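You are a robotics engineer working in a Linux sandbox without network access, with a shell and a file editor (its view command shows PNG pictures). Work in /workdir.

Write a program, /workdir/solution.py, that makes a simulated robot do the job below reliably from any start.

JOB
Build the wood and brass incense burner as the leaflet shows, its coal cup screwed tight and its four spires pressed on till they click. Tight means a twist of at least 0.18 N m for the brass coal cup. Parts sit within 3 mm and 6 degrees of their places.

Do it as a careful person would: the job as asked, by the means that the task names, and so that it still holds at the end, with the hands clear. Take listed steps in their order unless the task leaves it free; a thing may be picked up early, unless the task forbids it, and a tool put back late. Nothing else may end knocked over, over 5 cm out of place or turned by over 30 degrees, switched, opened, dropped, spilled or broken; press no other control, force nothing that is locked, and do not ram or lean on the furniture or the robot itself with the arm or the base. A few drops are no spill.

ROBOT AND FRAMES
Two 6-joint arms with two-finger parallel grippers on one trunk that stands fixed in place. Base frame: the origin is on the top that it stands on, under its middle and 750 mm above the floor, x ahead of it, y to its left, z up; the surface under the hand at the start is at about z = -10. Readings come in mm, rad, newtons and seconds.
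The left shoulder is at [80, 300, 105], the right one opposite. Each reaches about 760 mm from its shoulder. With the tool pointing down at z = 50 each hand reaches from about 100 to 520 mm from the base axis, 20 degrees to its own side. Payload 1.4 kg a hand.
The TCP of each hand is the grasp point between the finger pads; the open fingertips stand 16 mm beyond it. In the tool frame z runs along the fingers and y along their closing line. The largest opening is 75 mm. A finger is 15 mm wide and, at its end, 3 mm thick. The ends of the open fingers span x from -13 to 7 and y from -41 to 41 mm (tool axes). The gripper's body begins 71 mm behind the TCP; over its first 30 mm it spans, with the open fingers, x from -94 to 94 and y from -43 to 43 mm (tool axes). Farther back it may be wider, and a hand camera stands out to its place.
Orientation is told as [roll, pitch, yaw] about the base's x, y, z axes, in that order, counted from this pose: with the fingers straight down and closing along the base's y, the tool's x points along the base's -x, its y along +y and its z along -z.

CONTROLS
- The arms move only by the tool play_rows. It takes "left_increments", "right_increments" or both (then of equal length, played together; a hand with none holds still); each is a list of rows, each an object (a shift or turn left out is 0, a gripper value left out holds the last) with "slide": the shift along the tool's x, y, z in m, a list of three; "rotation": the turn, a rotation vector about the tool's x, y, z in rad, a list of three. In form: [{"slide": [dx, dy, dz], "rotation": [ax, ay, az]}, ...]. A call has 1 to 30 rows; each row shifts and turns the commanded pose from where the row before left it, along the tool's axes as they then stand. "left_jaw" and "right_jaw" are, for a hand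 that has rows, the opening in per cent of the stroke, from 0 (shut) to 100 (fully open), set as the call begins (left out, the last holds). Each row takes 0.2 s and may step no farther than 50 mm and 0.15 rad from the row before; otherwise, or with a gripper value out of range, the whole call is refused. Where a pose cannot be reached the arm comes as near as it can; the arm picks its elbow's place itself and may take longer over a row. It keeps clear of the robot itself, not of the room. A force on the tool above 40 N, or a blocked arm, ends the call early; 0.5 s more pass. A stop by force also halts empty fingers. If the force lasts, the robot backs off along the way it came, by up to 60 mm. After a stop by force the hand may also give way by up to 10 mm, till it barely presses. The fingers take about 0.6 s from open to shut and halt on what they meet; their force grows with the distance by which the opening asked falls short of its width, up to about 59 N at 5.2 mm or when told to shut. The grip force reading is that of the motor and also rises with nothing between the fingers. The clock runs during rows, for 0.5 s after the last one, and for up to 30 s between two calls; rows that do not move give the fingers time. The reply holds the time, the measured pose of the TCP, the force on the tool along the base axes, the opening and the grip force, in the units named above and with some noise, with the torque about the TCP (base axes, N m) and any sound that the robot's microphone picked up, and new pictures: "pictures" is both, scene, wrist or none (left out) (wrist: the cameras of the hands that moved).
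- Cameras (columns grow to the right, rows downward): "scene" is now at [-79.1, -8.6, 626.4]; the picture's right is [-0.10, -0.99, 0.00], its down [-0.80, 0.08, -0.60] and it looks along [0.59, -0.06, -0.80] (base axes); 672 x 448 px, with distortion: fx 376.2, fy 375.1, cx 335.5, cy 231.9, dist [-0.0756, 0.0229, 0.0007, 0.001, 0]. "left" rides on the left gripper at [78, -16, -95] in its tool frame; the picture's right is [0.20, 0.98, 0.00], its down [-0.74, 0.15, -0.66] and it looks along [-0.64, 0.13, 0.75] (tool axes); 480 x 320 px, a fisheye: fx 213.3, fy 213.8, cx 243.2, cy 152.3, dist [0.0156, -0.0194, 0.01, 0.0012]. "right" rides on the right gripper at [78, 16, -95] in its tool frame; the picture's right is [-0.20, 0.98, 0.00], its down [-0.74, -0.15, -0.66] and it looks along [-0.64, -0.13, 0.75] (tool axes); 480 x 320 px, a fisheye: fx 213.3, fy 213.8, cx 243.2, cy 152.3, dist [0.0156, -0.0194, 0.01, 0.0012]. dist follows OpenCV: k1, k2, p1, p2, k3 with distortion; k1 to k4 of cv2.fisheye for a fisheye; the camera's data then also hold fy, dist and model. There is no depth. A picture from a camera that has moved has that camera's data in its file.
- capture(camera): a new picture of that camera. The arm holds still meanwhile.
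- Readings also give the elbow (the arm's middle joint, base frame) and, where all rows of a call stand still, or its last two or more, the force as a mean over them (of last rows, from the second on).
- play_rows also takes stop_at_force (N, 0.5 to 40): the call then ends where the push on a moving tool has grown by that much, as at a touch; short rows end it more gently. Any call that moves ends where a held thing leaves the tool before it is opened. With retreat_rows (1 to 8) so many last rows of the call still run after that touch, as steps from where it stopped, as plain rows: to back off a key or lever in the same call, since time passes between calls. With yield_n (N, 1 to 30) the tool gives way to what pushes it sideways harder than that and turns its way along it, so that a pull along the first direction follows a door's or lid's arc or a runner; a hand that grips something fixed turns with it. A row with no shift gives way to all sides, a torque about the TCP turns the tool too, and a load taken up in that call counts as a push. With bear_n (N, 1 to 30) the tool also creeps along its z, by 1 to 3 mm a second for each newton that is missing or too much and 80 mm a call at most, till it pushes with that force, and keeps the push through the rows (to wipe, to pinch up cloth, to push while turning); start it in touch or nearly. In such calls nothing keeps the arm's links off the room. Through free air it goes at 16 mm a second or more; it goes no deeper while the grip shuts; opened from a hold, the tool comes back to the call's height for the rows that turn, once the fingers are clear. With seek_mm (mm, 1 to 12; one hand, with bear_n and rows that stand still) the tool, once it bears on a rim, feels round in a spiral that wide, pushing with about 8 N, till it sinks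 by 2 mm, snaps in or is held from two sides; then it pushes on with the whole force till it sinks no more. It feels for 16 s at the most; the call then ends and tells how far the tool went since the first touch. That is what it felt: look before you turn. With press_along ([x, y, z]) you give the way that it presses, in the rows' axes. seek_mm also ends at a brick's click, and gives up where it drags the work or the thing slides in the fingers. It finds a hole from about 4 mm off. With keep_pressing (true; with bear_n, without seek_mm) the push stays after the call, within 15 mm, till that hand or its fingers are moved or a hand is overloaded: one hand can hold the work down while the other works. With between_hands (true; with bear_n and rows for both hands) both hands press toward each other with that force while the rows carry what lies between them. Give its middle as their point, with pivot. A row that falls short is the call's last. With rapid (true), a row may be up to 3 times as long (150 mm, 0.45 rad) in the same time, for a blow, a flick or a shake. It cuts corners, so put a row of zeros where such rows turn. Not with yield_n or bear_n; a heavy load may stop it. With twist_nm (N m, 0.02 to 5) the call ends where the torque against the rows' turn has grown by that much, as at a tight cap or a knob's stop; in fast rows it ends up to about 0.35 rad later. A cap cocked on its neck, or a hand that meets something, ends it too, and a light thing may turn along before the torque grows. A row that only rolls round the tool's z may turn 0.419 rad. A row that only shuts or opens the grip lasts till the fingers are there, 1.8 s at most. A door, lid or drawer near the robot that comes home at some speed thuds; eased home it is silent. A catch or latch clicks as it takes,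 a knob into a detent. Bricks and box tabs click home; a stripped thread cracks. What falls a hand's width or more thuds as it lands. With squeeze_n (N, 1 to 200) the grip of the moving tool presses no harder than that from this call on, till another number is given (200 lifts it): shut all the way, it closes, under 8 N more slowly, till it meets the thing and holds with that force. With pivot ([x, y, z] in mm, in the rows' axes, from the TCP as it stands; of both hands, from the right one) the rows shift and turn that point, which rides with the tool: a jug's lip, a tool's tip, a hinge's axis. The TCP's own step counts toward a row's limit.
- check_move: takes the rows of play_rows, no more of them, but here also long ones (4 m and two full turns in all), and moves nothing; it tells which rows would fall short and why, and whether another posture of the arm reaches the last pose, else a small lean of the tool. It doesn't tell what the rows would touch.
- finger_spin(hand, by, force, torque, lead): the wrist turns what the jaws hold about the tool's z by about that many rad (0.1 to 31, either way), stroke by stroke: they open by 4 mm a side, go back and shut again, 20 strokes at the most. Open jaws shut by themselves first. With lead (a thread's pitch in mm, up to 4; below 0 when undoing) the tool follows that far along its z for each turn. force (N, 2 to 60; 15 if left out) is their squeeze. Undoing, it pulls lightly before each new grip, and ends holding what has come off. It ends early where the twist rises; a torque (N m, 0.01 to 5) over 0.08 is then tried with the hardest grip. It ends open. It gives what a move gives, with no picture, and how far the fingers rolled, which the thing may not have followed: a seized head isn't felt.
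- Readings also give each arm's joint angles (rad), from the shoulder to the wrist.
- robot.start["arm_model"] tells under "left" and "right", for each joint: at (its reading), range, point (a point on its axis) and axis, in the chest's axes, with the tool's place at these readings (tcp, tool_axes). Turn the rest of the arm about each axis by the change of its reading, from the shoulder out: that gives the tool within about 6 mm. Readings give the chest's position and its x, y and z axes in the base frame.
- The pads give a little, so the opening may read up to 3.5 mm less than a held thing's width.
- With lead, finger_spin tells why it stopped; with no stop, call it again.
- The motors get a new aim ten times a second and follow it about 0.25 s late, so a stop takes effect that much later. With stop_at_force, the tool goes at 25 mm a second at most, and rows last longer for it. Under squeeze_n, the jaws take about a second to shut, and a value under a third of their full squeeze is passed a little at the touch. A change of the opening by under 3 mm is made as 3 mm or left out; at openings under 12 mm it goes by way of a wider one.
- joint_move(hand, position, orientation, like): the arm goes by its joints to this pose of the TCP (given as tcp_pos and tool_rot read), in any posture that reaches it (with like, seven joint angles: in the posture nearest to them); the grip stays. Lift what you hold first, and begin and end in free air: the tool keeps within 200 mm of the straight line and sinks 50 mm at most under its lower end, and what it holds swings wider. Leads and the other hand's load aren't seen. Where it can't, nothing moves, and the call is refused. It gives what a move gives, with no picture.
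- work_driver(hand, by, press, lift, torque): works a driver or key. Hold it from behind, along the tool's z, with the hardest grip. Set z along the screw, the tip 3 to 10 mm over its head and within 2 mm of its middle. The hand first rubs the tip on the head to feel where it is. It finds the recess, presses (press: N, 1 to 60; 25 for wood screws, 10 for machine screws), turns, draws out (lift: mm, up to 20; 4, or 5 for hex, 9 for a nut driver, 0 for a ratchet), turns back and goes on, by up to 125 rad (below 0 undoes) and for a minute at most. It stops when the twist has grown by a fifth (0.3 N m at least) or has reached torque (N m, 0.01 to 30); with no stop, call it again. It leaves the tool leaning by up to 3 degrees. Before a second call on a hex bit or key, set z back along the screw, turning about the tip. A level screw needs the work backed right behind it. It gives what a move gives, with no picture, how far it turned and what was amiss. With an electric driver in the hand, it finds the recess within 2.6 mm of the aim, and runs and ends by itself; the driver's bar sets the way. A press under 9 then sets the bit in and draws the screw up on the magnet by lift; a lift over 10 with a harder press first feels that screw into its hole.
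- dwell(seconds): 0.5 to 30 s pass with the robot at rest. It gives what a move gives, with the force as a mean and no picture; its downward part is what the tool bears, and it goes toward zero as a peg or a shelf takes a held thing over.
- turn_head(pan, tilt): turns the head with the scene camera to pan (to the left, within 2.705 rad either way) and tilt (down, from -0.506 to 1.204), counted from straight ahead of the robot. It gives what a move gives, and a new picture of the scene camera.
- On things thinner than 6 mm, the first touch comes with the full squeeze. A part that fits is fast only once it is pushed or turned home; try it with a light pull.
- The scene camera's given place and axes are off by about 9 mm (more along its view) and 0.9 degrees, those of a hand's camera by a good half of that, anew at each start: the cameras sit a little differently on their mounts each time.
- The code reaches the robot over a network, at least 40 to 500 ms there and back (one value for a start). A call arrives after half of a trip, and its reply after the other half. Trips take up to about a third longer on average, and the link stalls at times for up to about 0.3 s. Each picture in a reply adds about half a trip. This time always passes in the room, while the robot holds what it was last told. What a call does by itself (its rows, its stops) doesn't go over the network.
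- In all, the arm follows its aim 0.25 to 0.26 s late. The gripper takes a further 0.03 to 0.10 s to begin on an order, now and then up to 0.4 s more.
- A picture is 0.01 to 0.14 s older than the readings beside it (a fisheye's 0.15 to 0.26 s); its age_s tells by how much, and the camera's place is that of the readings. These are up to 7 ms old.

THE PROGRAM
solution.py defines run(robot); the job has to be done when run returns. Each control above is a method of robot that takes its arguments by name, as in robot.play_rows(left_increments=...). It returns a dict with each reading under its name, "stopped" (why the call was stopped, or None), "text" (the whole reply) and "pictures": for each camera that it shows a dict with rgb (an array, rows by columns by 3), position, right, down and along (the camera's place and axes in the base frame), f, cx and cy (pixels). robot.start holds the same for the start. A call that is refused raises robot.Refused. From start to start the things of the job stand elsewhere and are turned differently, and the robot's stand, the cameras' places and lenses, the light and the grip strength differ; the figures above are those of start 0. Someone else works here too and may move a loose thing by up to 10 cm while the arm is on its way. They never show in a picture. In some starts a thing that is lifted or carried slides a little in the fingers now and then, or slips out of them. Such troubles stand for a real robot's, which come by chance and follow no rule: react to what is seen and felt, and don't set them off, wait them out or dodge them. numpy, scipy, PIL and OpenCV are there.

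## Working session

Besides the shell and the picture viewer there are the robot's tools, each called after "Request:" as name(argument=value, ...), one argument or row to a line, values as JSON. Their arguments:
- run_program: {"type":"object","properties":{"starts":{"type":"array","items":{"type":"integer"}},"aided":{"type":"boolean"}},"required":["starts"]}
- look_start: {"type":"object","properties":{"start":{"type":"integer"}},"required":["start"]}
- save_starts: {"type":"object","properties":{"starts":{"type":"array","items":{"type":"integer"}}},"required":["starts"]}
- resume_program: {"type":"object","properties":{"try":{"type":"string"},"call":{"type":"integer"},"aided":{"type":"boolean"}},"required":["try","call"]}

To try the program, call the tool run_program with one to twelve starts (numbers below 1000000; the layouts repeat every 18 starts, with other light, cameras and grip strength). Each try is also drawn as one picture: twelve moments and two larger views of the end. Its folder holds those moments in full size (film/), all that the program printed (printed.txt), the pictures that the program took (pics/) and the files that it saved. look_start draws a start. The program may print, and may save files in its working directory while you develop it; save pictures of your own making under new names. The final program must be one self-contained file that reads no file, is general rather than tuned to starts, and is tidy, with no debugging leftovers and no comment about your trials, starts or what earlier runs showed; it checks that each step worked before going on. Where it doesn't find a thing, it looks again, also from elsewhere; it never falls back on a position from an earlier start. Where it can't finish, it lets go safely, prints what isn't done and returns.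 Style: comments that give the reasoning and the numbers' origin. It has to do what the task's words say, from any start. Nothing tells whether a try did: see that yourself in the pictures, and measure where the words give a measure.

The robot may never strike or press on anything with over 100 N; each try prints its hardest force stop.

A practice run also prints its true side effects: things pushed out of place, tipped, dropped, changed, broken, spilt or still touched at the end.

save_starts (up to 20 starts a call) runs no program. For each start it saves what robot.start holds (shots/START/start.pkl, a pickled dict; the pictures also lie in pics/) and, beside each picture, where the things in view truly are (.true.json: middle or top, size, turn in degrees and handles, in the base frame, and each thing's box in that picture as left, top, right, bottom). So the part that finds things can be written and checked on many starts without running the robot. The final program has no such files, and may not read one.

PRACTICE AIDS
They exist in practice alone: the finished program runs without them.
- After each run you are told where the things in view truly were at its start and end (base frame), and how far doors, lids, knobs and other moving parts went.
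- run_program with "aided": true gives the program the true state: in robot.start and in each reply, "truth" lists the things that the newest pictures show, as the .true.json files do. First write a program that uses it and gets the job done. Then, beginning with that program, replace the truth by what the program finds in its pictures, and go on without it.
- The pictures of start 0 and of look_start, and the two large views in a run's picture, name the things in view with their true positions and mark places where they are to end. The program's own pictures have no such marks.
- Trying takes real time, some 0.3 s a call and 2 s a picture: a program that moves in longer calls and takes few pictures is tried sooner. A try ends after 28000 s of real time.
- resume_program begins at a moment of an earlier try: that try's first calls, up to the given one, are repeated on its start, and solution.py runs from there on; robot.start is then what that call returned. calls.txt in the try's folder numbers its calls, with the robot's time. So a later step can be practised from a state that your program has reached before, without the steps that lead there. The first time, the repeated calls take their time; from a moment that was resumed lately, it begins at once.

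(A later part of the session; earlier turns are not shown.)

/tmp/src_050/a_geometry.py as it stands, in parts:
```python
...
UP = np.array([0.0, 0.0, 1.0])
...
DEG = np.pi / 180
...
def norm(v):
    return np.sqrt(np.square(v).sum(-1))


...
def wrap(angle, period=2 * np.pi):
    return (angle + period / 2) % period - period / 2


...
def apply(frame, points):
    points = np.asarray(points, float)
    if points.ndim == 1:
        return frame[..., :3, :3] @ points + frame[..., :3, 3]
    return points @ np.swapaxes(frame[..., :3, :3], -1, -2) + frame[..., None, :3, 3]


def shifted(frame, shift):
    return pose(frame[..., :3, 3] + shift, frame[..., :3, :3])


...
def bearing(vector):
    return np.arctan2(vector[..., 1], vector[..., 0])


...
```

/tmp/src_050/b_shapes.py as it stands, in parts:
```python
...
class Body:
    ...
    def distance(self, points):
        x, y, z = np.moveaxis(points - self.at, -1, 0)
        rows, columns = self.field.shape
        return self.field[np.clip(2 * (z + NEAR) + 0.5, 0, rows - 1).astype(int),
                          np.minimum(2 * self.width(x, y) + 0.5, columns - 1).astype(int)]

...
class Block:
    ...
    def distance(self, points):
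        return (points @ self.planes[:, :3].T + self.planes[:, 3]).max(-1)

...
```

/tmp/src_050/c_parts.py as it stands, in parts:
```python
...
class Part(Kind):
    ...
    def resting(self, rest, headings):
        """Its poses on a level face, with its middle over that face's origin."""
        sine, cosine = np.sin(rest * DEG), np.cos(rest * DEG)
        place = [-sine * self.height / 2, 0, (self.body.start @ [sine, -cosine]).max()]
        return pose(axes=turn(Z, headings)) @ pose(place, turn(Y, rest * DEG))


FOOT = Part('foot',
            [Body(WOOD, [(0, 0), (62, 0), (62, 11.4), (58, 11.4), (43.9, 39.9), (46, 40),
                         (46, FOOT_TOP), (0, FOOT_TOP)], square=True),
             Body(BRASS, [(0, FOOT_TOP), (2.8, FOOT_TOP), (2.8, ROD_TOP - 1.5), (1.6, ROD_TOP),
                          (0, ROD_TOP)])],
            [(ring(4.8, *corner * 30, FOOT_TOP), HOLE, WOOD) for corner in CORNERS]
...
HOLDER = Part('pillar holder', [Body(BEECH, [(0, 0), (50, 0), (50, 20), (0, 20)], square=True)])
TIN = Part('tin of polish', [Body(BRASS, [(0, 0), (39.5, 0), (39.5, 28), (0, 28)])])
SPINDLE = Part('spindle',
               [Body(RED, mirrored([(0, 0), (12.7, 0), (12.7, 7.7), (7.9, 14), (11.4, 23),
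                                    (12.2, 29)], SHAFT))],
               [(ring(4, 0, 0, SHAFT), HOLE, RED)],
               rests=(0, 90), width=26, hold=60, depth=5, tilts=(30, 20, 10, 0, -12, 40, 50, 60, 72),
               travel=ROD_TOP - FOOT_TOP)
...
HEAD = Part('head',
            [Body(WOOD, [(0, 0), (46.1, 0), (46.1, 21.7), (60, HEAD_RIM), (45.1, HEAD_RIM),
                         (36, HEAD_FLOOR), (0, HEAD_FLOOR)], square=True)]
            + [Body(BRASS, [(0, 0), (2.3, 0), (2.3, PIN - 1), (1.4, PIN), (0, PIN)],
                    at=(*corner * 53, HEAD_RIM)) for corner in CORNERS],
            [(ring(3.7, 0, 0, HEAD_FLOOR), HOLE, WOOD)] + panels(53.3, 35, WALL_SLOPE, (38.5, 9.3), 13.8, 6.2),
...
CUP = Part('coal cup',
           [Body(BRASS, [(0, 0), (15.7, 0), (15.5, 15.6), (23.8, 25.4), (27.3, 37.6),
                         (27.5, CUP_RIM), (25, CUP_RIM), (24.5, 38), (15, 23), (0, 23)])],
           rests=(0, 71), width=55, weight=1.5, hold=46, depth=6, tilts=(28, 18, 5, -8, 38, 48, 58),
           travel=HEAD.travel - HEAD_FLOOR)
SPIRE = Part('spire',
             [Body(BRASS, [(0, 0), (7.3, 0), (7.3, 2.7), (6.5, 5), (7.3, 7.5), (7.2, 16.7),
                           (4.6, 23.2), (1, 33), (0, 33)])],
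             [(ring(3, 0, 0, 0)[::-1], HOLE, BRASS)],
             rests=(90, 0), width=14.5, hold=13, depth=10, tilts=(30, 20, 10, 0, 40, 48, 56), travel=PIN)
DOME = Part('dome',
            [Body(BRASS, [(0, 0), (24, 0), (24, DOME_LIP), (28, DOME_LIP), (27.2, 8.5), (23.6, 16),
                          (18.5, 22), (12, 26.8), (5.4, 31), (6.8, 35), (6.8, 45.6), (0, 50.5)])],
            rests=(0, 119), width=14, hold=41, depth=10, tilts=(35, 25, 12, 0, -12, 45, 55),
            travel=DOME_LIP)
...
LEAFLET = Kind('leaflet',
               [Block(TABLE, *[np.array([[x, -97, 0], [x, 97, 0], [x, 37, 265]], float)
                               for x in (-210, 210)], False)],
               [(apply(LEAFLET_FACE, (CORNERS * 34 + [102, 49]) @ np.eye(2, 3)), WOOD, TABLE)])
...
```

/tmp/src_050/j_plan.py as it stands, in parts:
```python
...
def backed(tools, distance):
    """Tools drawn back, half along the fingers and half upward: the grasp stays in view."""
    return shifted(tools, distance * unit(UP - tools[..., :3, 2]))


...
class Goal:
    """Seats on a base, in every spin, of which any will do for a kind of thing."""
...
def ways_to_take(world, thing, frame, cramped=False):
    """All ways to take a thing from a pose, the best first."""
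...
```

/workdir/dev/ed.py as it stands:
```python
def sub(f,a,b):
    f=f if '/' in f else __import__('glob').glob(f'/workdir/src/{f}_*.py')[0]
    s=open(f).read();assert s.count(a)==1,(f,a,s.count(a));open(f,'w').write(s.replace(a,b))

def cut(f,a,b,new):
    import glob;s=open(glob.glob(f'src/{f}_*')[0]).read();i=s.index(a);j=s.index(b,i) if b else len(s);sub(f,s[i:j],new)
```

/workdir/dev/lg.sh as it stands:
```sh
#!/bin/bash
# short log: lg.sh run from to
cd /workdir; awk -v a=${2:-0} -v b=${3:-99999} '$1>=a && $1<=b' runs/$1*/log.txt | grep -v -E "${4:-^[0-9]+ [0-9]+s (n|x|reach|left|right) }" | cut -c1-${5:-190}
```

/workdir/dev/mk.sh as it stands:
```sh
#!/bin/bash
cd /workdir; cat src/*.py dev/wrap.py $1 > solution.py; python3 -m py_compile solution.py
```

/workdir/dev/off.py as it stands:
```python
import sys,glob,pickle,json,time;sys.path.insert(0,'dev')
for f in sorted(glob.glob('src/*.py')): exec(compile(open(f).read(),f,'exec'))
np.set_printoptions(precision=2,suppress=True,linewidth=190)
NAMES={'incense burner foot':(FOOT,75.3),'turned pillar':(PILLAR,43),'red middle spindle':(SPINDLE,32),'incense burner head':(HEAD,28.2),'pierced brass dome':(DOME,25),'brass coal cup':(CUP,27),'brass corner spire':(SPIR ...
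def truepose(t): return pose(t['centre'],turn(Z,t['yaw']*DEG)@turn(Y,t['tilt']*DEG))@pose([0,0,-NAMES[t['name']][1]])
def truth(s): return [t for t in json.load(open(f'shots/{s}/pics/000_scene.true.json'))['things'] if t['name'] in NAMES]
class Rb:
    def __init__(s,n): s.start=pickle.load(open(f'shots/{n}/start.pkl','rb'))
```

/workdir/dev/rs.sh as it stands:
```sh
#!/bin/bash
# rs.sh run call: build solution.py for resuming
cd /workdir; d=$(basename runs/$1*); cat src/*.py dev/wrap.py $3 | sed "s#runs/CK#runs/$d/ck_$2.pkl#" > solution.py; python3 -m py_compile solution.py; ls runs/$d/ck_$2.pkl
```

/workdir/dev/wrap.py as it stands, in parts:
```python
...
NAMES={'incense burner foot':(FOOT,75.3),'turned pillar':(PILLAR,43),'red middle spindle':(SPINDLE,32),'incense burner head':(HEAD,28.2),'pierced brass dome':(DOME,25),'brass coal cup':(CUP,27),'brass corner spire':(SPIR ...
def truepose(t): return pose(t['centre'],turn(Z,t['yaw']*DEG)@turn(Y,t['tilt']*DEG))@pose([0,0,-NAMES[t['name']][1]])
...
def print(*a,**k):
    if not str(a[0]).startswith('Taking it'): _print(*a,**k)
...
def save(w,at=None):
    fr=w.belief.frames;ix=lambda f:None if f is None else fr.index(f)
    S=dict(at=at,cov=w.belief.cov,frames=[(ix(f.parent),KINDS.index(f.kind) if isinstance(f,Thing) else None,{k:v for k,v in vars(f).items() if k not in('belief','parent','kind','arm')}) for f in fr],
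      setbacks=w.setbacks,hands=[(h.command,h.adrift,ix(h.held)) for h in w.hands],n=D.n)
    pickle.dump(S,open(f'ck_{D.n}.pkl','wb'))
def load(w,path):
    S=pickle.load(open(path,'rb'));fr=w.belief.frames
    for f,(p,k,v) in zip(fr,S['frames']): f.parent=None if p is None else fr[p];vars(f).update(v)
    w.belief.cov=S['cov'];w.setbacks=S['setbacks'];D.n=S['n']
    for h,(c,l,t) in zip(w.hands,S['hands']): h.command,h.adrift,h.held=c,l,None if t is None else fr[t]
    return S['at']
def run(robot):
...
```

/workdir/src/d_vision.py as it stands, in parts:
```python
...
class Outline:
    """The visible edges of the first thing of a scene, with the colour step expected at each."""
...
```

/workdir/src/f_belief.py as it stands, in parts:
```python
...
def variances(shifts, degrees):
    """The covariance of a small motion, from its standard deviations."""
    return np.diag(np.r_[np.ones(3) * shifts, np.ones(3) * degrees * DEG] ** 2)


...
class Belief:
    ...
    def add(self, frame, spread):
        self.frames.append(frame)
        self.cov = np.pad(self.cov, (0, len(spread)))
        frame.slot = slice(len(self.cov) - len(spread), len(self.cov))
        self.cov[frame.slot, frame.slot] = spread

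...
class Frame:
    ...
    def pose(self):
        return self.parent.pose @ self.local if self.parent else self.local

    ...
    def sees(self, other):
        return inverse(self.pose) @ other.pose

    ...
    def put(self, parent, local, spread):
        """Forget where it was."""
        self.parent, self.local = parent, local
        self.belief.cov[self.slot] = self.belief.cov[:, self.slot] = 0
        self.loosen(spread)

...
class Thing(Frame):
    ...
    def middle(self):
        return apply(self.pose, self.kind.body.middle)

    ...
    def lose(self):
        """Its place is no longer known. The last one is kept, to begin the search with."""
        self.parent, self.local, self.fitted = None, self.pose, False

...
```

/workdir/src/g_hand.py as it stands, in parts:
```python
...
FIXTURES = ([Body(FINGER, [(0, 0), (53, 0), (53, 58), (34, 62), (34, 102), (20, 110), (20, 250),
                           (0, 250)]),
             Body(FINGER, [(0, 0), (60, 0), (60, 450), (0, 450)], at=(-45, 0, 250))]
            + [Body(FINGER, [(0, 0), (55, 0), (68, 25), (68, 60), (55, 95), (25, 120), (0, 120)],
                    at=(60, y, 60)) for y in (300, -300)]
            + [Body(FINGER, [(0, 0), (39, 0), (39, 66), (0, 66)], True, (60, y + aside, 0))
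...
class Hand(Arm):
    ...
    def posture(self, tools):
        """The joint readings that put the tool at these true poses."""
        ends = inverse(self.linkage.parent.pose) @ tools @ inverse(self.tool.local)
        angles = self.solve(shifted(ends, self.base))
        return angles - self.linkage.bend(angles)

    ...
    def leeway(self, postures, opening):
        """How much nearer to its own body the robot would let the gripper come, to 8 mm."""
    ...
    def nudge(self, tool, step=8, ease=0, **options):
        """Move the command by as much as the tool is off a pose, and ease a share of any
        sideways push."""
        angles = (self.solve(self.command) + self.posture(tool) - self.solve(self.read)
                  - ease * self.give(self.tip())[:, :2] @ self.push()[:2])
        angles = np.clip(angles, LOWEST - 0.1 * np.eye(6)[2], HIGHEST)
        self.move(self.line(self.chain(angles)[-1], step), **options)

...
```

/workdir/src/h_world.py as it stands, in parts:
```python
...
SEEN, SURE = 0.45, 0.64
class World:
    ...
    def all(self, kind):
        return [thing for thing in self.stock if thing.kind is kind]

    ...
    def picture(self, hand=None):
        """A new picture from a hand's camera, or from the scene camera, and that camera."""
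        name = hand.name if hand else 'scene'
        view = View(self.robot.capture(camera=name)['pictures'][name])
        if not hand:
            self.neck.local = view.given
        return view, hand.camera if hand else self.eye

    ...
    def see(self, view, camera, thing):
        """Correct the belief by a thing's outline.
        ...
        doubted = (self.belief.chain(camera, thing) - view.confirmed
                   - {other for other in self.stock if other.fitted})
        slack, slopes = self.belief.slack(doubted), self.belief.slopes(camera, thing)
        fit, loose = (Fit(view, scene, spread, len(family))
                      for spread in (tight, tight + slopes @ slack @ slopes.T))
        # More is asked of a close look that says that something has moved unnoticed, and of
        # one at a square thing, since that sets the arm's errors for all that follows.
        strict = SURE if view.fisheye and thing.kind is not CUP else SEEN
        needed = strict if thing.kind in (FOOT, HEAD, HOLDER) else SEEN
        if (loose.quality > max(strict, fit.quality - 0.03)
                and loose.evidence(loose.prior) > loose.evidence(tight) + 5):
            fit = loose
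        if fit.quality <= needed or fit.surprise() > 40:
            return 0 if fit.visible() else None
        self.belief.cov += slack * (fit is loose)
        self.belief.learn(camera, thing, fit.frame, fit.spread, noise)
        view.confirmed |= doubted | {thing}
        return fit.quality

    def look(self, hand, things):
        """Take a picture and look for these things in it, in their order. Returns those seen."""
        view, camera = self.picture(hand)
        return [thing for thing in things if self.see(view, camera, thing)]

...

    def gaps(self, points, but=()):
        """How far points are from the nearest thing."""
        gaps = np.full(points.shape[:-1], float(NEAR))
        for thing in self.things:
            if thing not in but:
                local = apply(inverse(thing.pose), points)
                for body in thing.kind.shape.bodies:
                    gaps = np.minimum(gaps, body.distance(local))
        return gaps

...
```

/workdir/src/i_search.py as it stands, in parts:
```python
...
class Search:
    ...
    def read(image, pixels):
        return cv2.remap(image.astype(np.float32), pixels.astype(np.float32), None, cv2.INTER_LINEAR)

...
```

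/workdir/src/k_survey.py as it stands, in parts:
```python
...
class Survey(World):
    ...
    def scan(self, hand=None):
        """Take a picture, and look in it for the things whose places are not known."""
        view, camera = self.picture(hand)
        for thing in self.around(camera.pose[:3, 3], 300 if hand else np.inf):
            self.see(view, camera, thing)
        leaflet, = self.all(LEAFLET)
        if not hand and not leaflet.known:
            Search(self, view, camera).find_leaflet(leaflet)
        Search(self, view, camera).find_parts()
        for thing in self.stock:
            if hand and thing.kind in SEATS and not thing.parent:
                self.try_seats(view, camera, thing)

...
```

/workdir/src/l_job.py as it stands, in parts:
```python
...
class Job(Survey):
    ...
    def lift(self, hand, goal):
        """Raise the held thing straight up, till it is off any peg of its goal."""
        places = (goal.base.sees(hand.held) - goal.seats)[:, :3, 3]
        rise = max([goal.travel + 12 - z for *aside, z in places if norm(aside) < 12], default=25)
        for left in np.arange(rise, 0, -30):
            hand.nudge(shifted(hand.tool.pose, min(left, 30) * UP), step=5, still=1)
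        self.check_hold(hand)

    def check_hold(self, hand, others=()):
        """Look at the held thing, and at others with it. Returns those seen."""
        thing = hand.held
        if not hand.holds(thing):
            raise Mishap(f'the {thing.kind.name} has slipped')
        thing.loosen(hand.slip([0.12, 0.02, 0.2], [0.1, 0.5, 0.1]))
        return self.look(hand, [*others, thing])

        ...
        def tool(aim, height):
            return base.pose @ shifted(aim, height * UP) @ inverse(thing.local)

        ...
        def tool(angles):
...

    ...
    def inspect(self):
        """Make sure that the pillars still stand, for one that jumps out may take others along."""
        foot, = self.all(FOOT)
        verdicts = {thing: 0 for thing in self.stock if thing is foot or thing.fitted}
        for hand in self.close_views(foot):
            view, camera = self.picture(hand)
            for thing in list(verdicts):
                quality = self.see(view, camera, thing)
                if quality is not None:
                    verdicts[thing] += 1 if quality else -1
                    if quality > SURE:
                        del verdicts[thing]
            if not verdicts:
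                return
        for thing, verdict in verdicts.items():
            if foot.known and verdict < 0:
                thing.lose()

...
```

View /workdir/v/a.png

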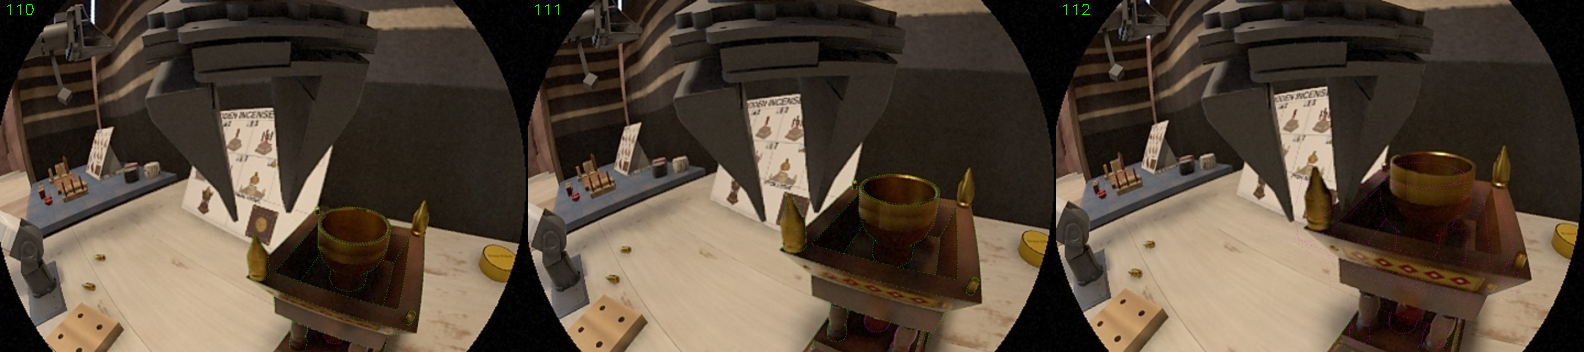

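```bash
cd /workdir && python3 - <<'E'
exec(open('dev/ed.py').read())
cut('h','    def look(self','    def gaps(self','''    def see_all(self, view, camera, things):
        """How well each thing fits. Those that show most go first, for they mislead least."""
        def edges(thing):
            scene = [(thing.kind.shape, camera.sees(thing))] + self.scene(camera, [thing])
            return len(Outline(view, scene).points)

        return {thing: self.see(view, camera, thing) for thing in sorted(things, key=edges)[::-1]}

    def look(self, hand, things):
        """Take a picture and look for these things in it. Returns those seen."""
        return [thing for thing, seen in self.see_all(*self.picture(hand), things).items() if seen]

    def around(self, place, reach):
        return [thing for thing in self.things if thing.kind not in (LEAFLET, TIN)
                and norm(thing.middle - place) < reach + thing.kind.body.extent]

''')
sub('h','''        needed = strict if thing.kind in (FOOT, HEAD, HOLDER) else SEEN
        if (loose.quality > max(strict, fit.quality - 0.03)
''','''        square = thing.kind in (FOOT, HEAD, HOLDER)
        needed = strict if square else SEEN
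        if (loose.quality > max(strict, fit.quality - 0.03)
                and len(loose.outline.points) > 100 * square  # a mere corner fits many places
''')
sub('k','''        for thing in self.around(camera.pose[:3, 3], 300 if hand else np.inf):
            self.see(view, camera, thing)
''','''        self.see_all(view, camera, self.around(camera.pose[:3, 3], 300 if hand else np.inf))
''')
cut('l','''            view, camera = self.picture(hand)
            for thing in list(verdicts)''','            if not verdicts:','''            for thing, quality in self.see_all(*self.picture(hand), verdicts).items():
                if quality is not None:
                    verdicts[thing] += 1 if quality else -1
                    if quality > SURE:
                        del verdicts[thing]
''')
sub('dev/wrap.py',"hands=[(h.command,h.adrift,ix(h.held)) for h in w.hands]","daring=w.daring,origins=[h.origin and (ix(h.origin.base),h.origin.seats[:1]) for h in w.hands],hands=[(h.command,h.adrift,ix(h.held)) for h in w.hands]")
sub('dev/wrap.py',"    return S['at']","    w.daring=S.get('daring',0)\n    for h,o in zip(w.hands,S.get('origins',[None]*2)):\n        if h.held: h.origin=Goal(h.held.kind,fr[o[0]],o[1]) if o else Goal(h.held.kind,w.table,[pose()])\n    return S['at']")
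E
sed -n '/^class Arm/,$p' src/e_arm.py | sed -n '/def play/,$p'; dev/lg.sh 057_start92 652 672 zzz 150 | grep -v pic; dev/rs.sh 057_start97 752
```

```text
    def play(self, poses=(), opening=None, still=0, **options):
        """Command these poses, one a row. Returns why the arm stopped short, or None."""
        poses = [*poses] + [self.command, *poses][-1:] * still
        if opening is not None:
            options[self.name + '_jaw'] = float(np.clip(opening / 0.75, 0, 100))
        for first in range(0, len(poses), 30):
            rows = options[self.name + '_increments'] = []
            command = self.command
            for aim in poses[first:first + 30]:
                # The robot takes four decimals; the next row makes up for the rounding.
                step = (motion(command, aim) / ROW_UNITS).round(4)
                rows.append({'slide': step[:3].tolist(), 'rotation': step[3:].tolist()})
                command = nudged(command, step * ROW_UNITS)
            reply = self.link.call('play_rows', **options)
            self.command = command
            trouble = reply['stopped'] or next(
                (reply[key] for key in reply if 'out of reach' in key), None)
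            if trouble:
                self.balked.append(self.solve(self.read))
                self.recall()
                if 'now the measured one' in trouble:
                    self.command, self.adrift = self.read, False
                return str(trouble)
        return None

    def move(self, poses=(), **options):
        trouble = self.play(poses, **options)
        if trouble:
            raise Mishap(f'the {self.name} arm stopped: {trouble}')

    def line(self, end, step=25, angle=0.1):
        """Poses along a straight way from the commanded pose, at most a step apart."""
        way = motion(self.command, end)
        count = int(max(norm(way[:3]) / step, norm(way[3:]) / angle)) + 1
        return [between(self.command, end, (i + 1) / count) for i in range(count)]

    def sweep(self, postures, step=40, angle=0.13):
        """Poses through joint postures, easing off at each so that the soft arm does not swing."""
        poses, start = [], self.solve(self.command)
        for end in postures:
            for count in itertools.count(1):
                shares = (1 - np.cos(np.linspace(0, np.pi, count + 1))) / 2
                way = self.chain(start + shares[:, None] * (end - start))[-1]
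                steps = inverse(way[:-1]) @ way[1:]
                if norm(steps[:, :3, 3]).max() < step and norm(rotvec(steps[:, :3, :3])).max() < angle:
                    break
            poses, start = poses + list(way[1:]), end
        return poses


652 1143s ADVANCE spire
652 1143s plan spire0 right 8.21 None 0.47
663 1157s reach 5 [ 0.5 0.4 -2.1] push [-0.1 -0.2 0.1]
664 1159s grasp right spire0 tilt 51.04 push [-0.2 0. -0.3] tz -13 -30 F [0.3 0.3 0.8] w 14.0
665 1161s !! {'right hand out of reach, approached as far as the arm can': "row 5 (row 5: the arm would meet the robot's body; short by 5.0 mm and 0.0
665 1161s MISHAP the right arm stopped: row 5 (row 5: the arm would meet the robot's body; short by 5.0 mm and 0.0 rad)
665 1161s DISENGAGE
666 1162s !! {'right hand out of reach, approached as far as the arm can': "row 1 (row 1: the arm would meet the robot's body; short by 3.0 mm and 0.0
666 1162s MISHAP the right arm stopped: row 1 (row 1: the arm would meet the robot's body; short by 3.0 mm and 0.0 rad)
666 1162s ADVANCE spire
666 1162s place right spire0 table
667 1164s !! {'right hand out of reach, approached as far as the arm can': "row 2 (row 2: the arm would meet the robot's body; short by 13.0 mm and 0.
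668 1168s TRUE spir(198,31,25 y-158 t89)
672 1172s reach 1 [-1.1 -0. -0.9] push [-0.2 0.5 -0.2]
runs/057_start97/ck_752.pkl
```

Request:
resume_program(
  try="057_start97",
  call=752,
  aided=true,
)

```text
start 97: the program ran to its end; ended at 1426 s after 116 calls; force stops 0; side effects: none; picture: runs/058_start97/film.png
truly, at the start (base frame, mm): incense burner foot middle [309.0, -425.0, 75.0], turned -23.0 degrees; turned pillar middle [241.0, 85.0, 52.0], turned -63.0 degrees; turned pillar middle [264.0, 38.0, 52.0], turned -63.0 degrees; turned pillar middle [195.0, 61.0, 52.0], turned -63.0 degrees; turned pillar middle [218.0, 15.0, 52.0], turned -63.0 degrees; red middle spindle middle [154.0, -85.0, 32.0], turned -151.0 degrees; incense burner head middle [304.0, -158.0, 28.0], turned 137.0 degrees; pierced brass dome middle [48.0, -482.0, 25.0], turned -51.0 degrees; brass coal cup middle [135.0, -183.0, 27.0], turned 142.0 degrees; brass corner spire middle [400.0, 98.0, 7.0], turned 31.0 degrees; brass corner spire middle [60.0, -108.0, 7.0], turned -82.0 degrees; brass corner spire middle [345.0, 90.0, 7.0], turned 77.0 degrees; brass corner spire middle [71.0, 46.0, 7.0], turned -79.0 degrees; leaflet middle [569.0, -118.0, 132.0], turned -92.0 degrees; pillar holder middle [229.0, 50.0, 10.0], turned -63.0 degrees; tin of brass polish middle [563.0, -580.0, 14.0], turned -78.0 degrees
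truly, at the end (base frame, mm): incense burner foot middle [308.0, -426.0, 75.0], turned -23.0 degrees; turned pillar middle [269.0, -441.0, 86.0], turned -143.0 degrees; turned pillar middle [293.0, -386.0, 86.0], turned 171.0 degrees; red middle spindle middle [308.0, -426.0, 86.0], turned 136.0 degrees; incense burner head middle [309.0, -426.0, 146.0], turned 66.0 degrees; pierced brass dome middle [308.0, -426.0, 212.0], turned 59.0 degrees; brass coal cup middle [308.0, -426.0, 167.0], turned 78.0 degrees; brass corner spire middle [335.0, -495.0, 182.0], turned 81.0 degrees; brass corner spire middle [378.0, -399.0, 182.0], turned 82.0 degrees; brass corner spire middle [282.0, -356.0, 182.0], turned 110.0 degrees; brass corner spire middle [239.0, -452.0, 182.0], turned 137.0 degrees
BUILT
```

```bash
cd /workdir && cat dev/tplan.py dev/tp.sh dev/shifts.py
```

```text
exec(open('dev/off.py').read())
np.set_printoptions(precision=0)
def setup(s,rng=None):
    w=Job(Rb(s));T=[]
    A={t['name']:t for t in truth(s)};B={t['name']:t for t in truth(s%18)};k=next(k for k in('incense burner foot','incense burner head','pillar holder') if k in A and k in B);w.sh=np.subtract(A[k]['centre'],B[k]['centre'])
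    for f in sorted(glob.glob(f'shots/{s}/pics/*.true.json'))+sorted(glob.glob(f'shots/{s%18}/pics/*.true.json')):
        for t in json.load(open(f))['things']:
            if f'/{s}/' not in f: t['centre']=t['centre']+w.sh
            if t['name'] in NAMES and not any(norm(np.subtract(t['centre'],u['centre']))<3 for u in T): T.append(t)
    z=[truepose(t)[2,3] for t in T if t['name']=='incense burner foot'][0];w.table.local=pose([0,0,z])
    for t in T:
        k=NAMES[t['name']][0];th=next(x for x in w.all(k) if not x.parent);th.put(w.table,inverse(w.table.pose)@truepose(t),variances(1,1))
    for p,seat in zip(w.all(PILLAR),HOLDER_SEATS): w.seat(p,w.all(HOLDER)[0],seat)
    def go(h,q):
        h.command=h.read=h.chain(q)[-1];h.linkage.follow()
    for h in w.hands: go(h,PARKED)
    out=w.out=[];w.stats=[]
    def travel(h,goal,opening=None):
        if goal is not PARKED: w.park(w.hands[h is w.hands[0]])
        op=max(h.opening,opening or 0);t0=time.time();way=w.route(h,goal,op);t0=time.time()-t0
        P=np.array([h.command]+h.sweep(way,8,.03));Q=h.solve(P);skin=apply(h.held.local,h.held.kind.skin) if h.held else None
        g=w.clearance(h,Q,op,[h.held],skin);d=np.minimum(norm(P[:,:3,3]-P[0,:3,3]),norm(P[:,:3,3]-P[-1,:3,3]))
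        w.stats.append((len(way),t0,g[d>40].min(initial=99),g[d>100].min(initial=99),g.min()-min(g[0],g[-1])));go(h,goal)
    def take(way):
        h,t=way.hand,way.thing;out.append(f"{t.kind.name.split()[-1][:4]}{h.name[0].upper()}{way.cost:.1f}{'T' if way.goal.base is w.table else ''}")
        if norm(way.end[:3,3]-t.pose[:3,3])>1: t.restate(t.kind.reversal)
        travel(h,h.posture(backed(way.tool,50)),wide(t.kind,inverse(t.pose)@way.tool));go(h,h.posture(way.tool));t.attach(h.tool);h.held=t;h.opening=t.kind.span(inverse(t.local));out[-1]+='e'*int(h.opening!=t.kind.width)
    def lift(h,goal): go(h,h.posture(shifted(h.tool.pose,25*UP)))
    def place(h,goal):
        t=h.held;c=puttings(w,h,t,inverse(t.local),goal,0)
        if np.isinf(c.min()): raise Mishap('put')
        seat=goal.seats[c.argmin()];tool=goal.base.pose@seat@inverse(t.local);travel(h,h.posture(shifted(tool,(goal.travel+15)*UP)));go(h,h.posture(tool));return seat
    def let_go(h,t): h.opening=wide(t.kind,t.sees(h.tool));go(h,h.posture(backed(h.tool.pose,45)));return True
    def screw(h,cup,hold):
        tool=lambda a:spun(cup.pose,a)@hold;angles=np.arange(-18,19)*10*DEG
        costs=awkwardness(w,h,[tool(angles),shifted(tool(angles),8*UP)],cup,caution=0);runs=ndimage.label((costs<max(2.5,costs[18]+1))|(angles==0))[0];out.append(f'({np.ptp(angles[runs==runs[18]])/DEG:.0f})')
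    w.travel,w.take,w.lift,w.place,w.let_go,w.screw=travel,take,lift,place,let_go,screw
    w.press=lambda *a:out.append('!');w.take_stock=w.disengage=w.inspect=lambda:None
    def find(t):
        if not t.known:
            out.append('NO '+t.kind.name);t.put(w.table,inverse(w.table.pose)@t.local if t.local[:2,3].any() else next(free_spots(w,t)),variances(1,1))
    w.find=find
    return w
if __name__=='__main__':
  import io
  for s in sys.argv[1:]:
    w=setup(int(s));t0=time.time();b=io.StringIO()
    try:
        with contextlib.redirect_stdout(b): w.build()
    except Failure as e: w.out.append('FAIL '+str(e))
    S=np.array(w.stats);print(s,w.sh,f'legs {S[:,0].mean():.1f} t {S[:,1].max():.1f} gaps',S[:,2:].min(0),end=' ')
    print(f'{time.time()-t0:.0f}s',w.all(FOOT)[0].middle[:2],*w.out[:40],set(b.getvalue().split('\n'))-{''} or '',flush=True)
cd /workdir; export OMP_NUM_THREADS=1; (python3 dev/tplan.py 0 1 2 3 4 5 6 7 8 > /tmp/a.txt 2>&1 &  python3 dev/tplan.py 9 10 11 12 13 14 15 16 17 > /tmp/b.txt 2>&1; wait); cat /tmp/a.txt /tmp/b.txt | sed -E 's/ (spin|pill|head|dome|cup)[LR][01]\.[0-9]//g; s/spir([LR])/\1/g'
exec(open('dev/off.py').read())
for s in range(int(sys.argv[1]),int(sys.argv[2])):
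    A={t['name']:t for t in truth(s)};B={t['name']:t for t in truth(s%18)};k=next(k for k in('incense burner foot','incense burner head','pillar holder') if k in A and k in B)
    d=np.subtract(A[k]['centre'],B[k]['centre'])
    if norm(d[:2])>5: print(s,s%18,d,end=' | ')
```

```bash
cd /workdir && cat > dev/near.py <<'E'
__name__='x';exec(open('dev/tplan.py').read())
def gap(k,F): return min(b.distance(apply(F,np.vstack([x.creases[:,0]+x.at for x in k.shape.bodies]))).min() for b in FIXTURES)
if sys.argv[1]=='seen':
    o=set()
    for s in [*range(18),*range(1000,1060)]:
        for t in truth(s):
            k=NAMES[t['name']][0]
            if k in(LEAFLET,TIN): continue
            g=gap(k,truepose(t))
            if g<35: o.add((round(g/2)*2,s%18,k.name[-5:],*[int(x) for x in t['centre'][:2]]))
    print(*sorted(o))
else:
    w=Job(Rb(0));w.table.local=pose([0,0,-5]);rng=np.random.default_rng(0)
    for k in [SPIRE,SPINDLE,CUP,DOME,HEAD][:int(sys.argv[1])]:
        t=w.all(k)[0];R=[]
        while len(R)<(150 if k is SPIRE else 60):
            F=shifted(k.resting(k.rests[0],rng.uniform(0,6.3)),[rng.uniform(40,220),rng.uniform(0,520),0]);g=gap(k,F)
            if not 3<g<33: continue
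            t.put(w.table,F,variances(1,1))
            for w.daring in (0,6,12,99):
                if w.daring==99 or ways_to_take(w,t,t.pose,True): break
            R.append((g,w.daring,*t.middle[:2],bearing(F[:3,2])/DEG))
        t.lose();R=np.array(R)
        print(k.name,[[int(((R[:,0]>a)&(R[:,0]<a+10)&(R[:,1]==d)).sum()) for d in(0,6,12,99)] for a in(3,13,23)],*R[R[:,1]==99][:14,[0,2,3,4]].astype(int))
E
export OMP_NUM_THREADS=1; python3 dev/near.py seen; python3 dev/near.py 5
```

```text
(-2, 14, 'l cup', 125, -199) (0, 2, 'spire', 116, 221) (4, 5, 'l cup', 131, -207) (4, 6, 'spire', 58, 180) (8, 7, 'l cup', 135, -183) (10, 2, 'spire', 117, 171) (10, 14, 'spire', 111, 181) (12, 5, 'older', 162, 153) (14, 8, 'l cup', 141, -205) (14, 9, 'older', 121, 51) (22, 7, 'dome', 148, -433) (24, 5, 'illar', 128, 166) (24, 7, 'spire', 71, 46) (24, 10, 'head', 189, -150) (26, 7, 'spire', 71, 46) (26, 8, 'older', 168, 119) (28, 11, 'spire', 133, 163) (32, 6, 'foot', 202, -214) (32, 6, 'spire', 52, 80)
spire [[24, 9, 2, 7], [41, 3, 1, 1], [56, 3, 0, 0]] [  4 115 281 130] [ 12 119 305 -88] [   3  114  319 -134] [ 11 126 316   0] [  5 118 286 -59] [   4  118  312 -149] [ 10 118 288  80] [ 15 132 335 -18]
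spindle [[11, 4, 2, 5], [12, 4, 1, 0], [21, 0, 0, 0]] [  8 137 320   0] [  9 135 329   0] [  6 136 310   0] [  4 134 297   0] [  6 117 360   0]
coal cup [[10, 2, 1, 5], [23, 1, 2, 0], [15, 0, 0, 0]] [  6 139 279   0] [  6 136 298   0] [  7 145 281   0] [  6 143 318   0] [  9 149 306   0]
dome [[9, 1, 0, 2], [19, 0, 0, 0], [27, 1, 0, 0]] [  4 131 298   0] [  4 131 324   0]
head [[27, 0, 0, 0], [19, 0, 0, 0], [14, 0, 0, 0]]
```

```bash
cd /workdir && python3 - <<'E'
exec(open('dev/ed.py').read())
cut('l','''        rise = max([goal.travel + 12 - z''','''        self.check_hold(hand)
''','''        rises = [goal.travel + 12 - z for *aside, z in places if norm(aside) < 12]
        for left in np.arange(max(rises, default=25), 0, -30):
            higher = shifted(hand.tool.pose, min(left, 30) * UP)
            if (not rises and hand.origin.base is self.table
                    and hand.leeway(hand.posture(higher), hand.opening) < 5):
                higher = max(higher, backed(hand.tool.pose, 35),  # under a shoulder, back out
                             key=lambda tool: hand.leeway(hand.posture(tool), hand.opening))
            hand.nudge(higher, step=5, still=1)
''')
E
dev/mk.sh
```

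```text
(no output)
```

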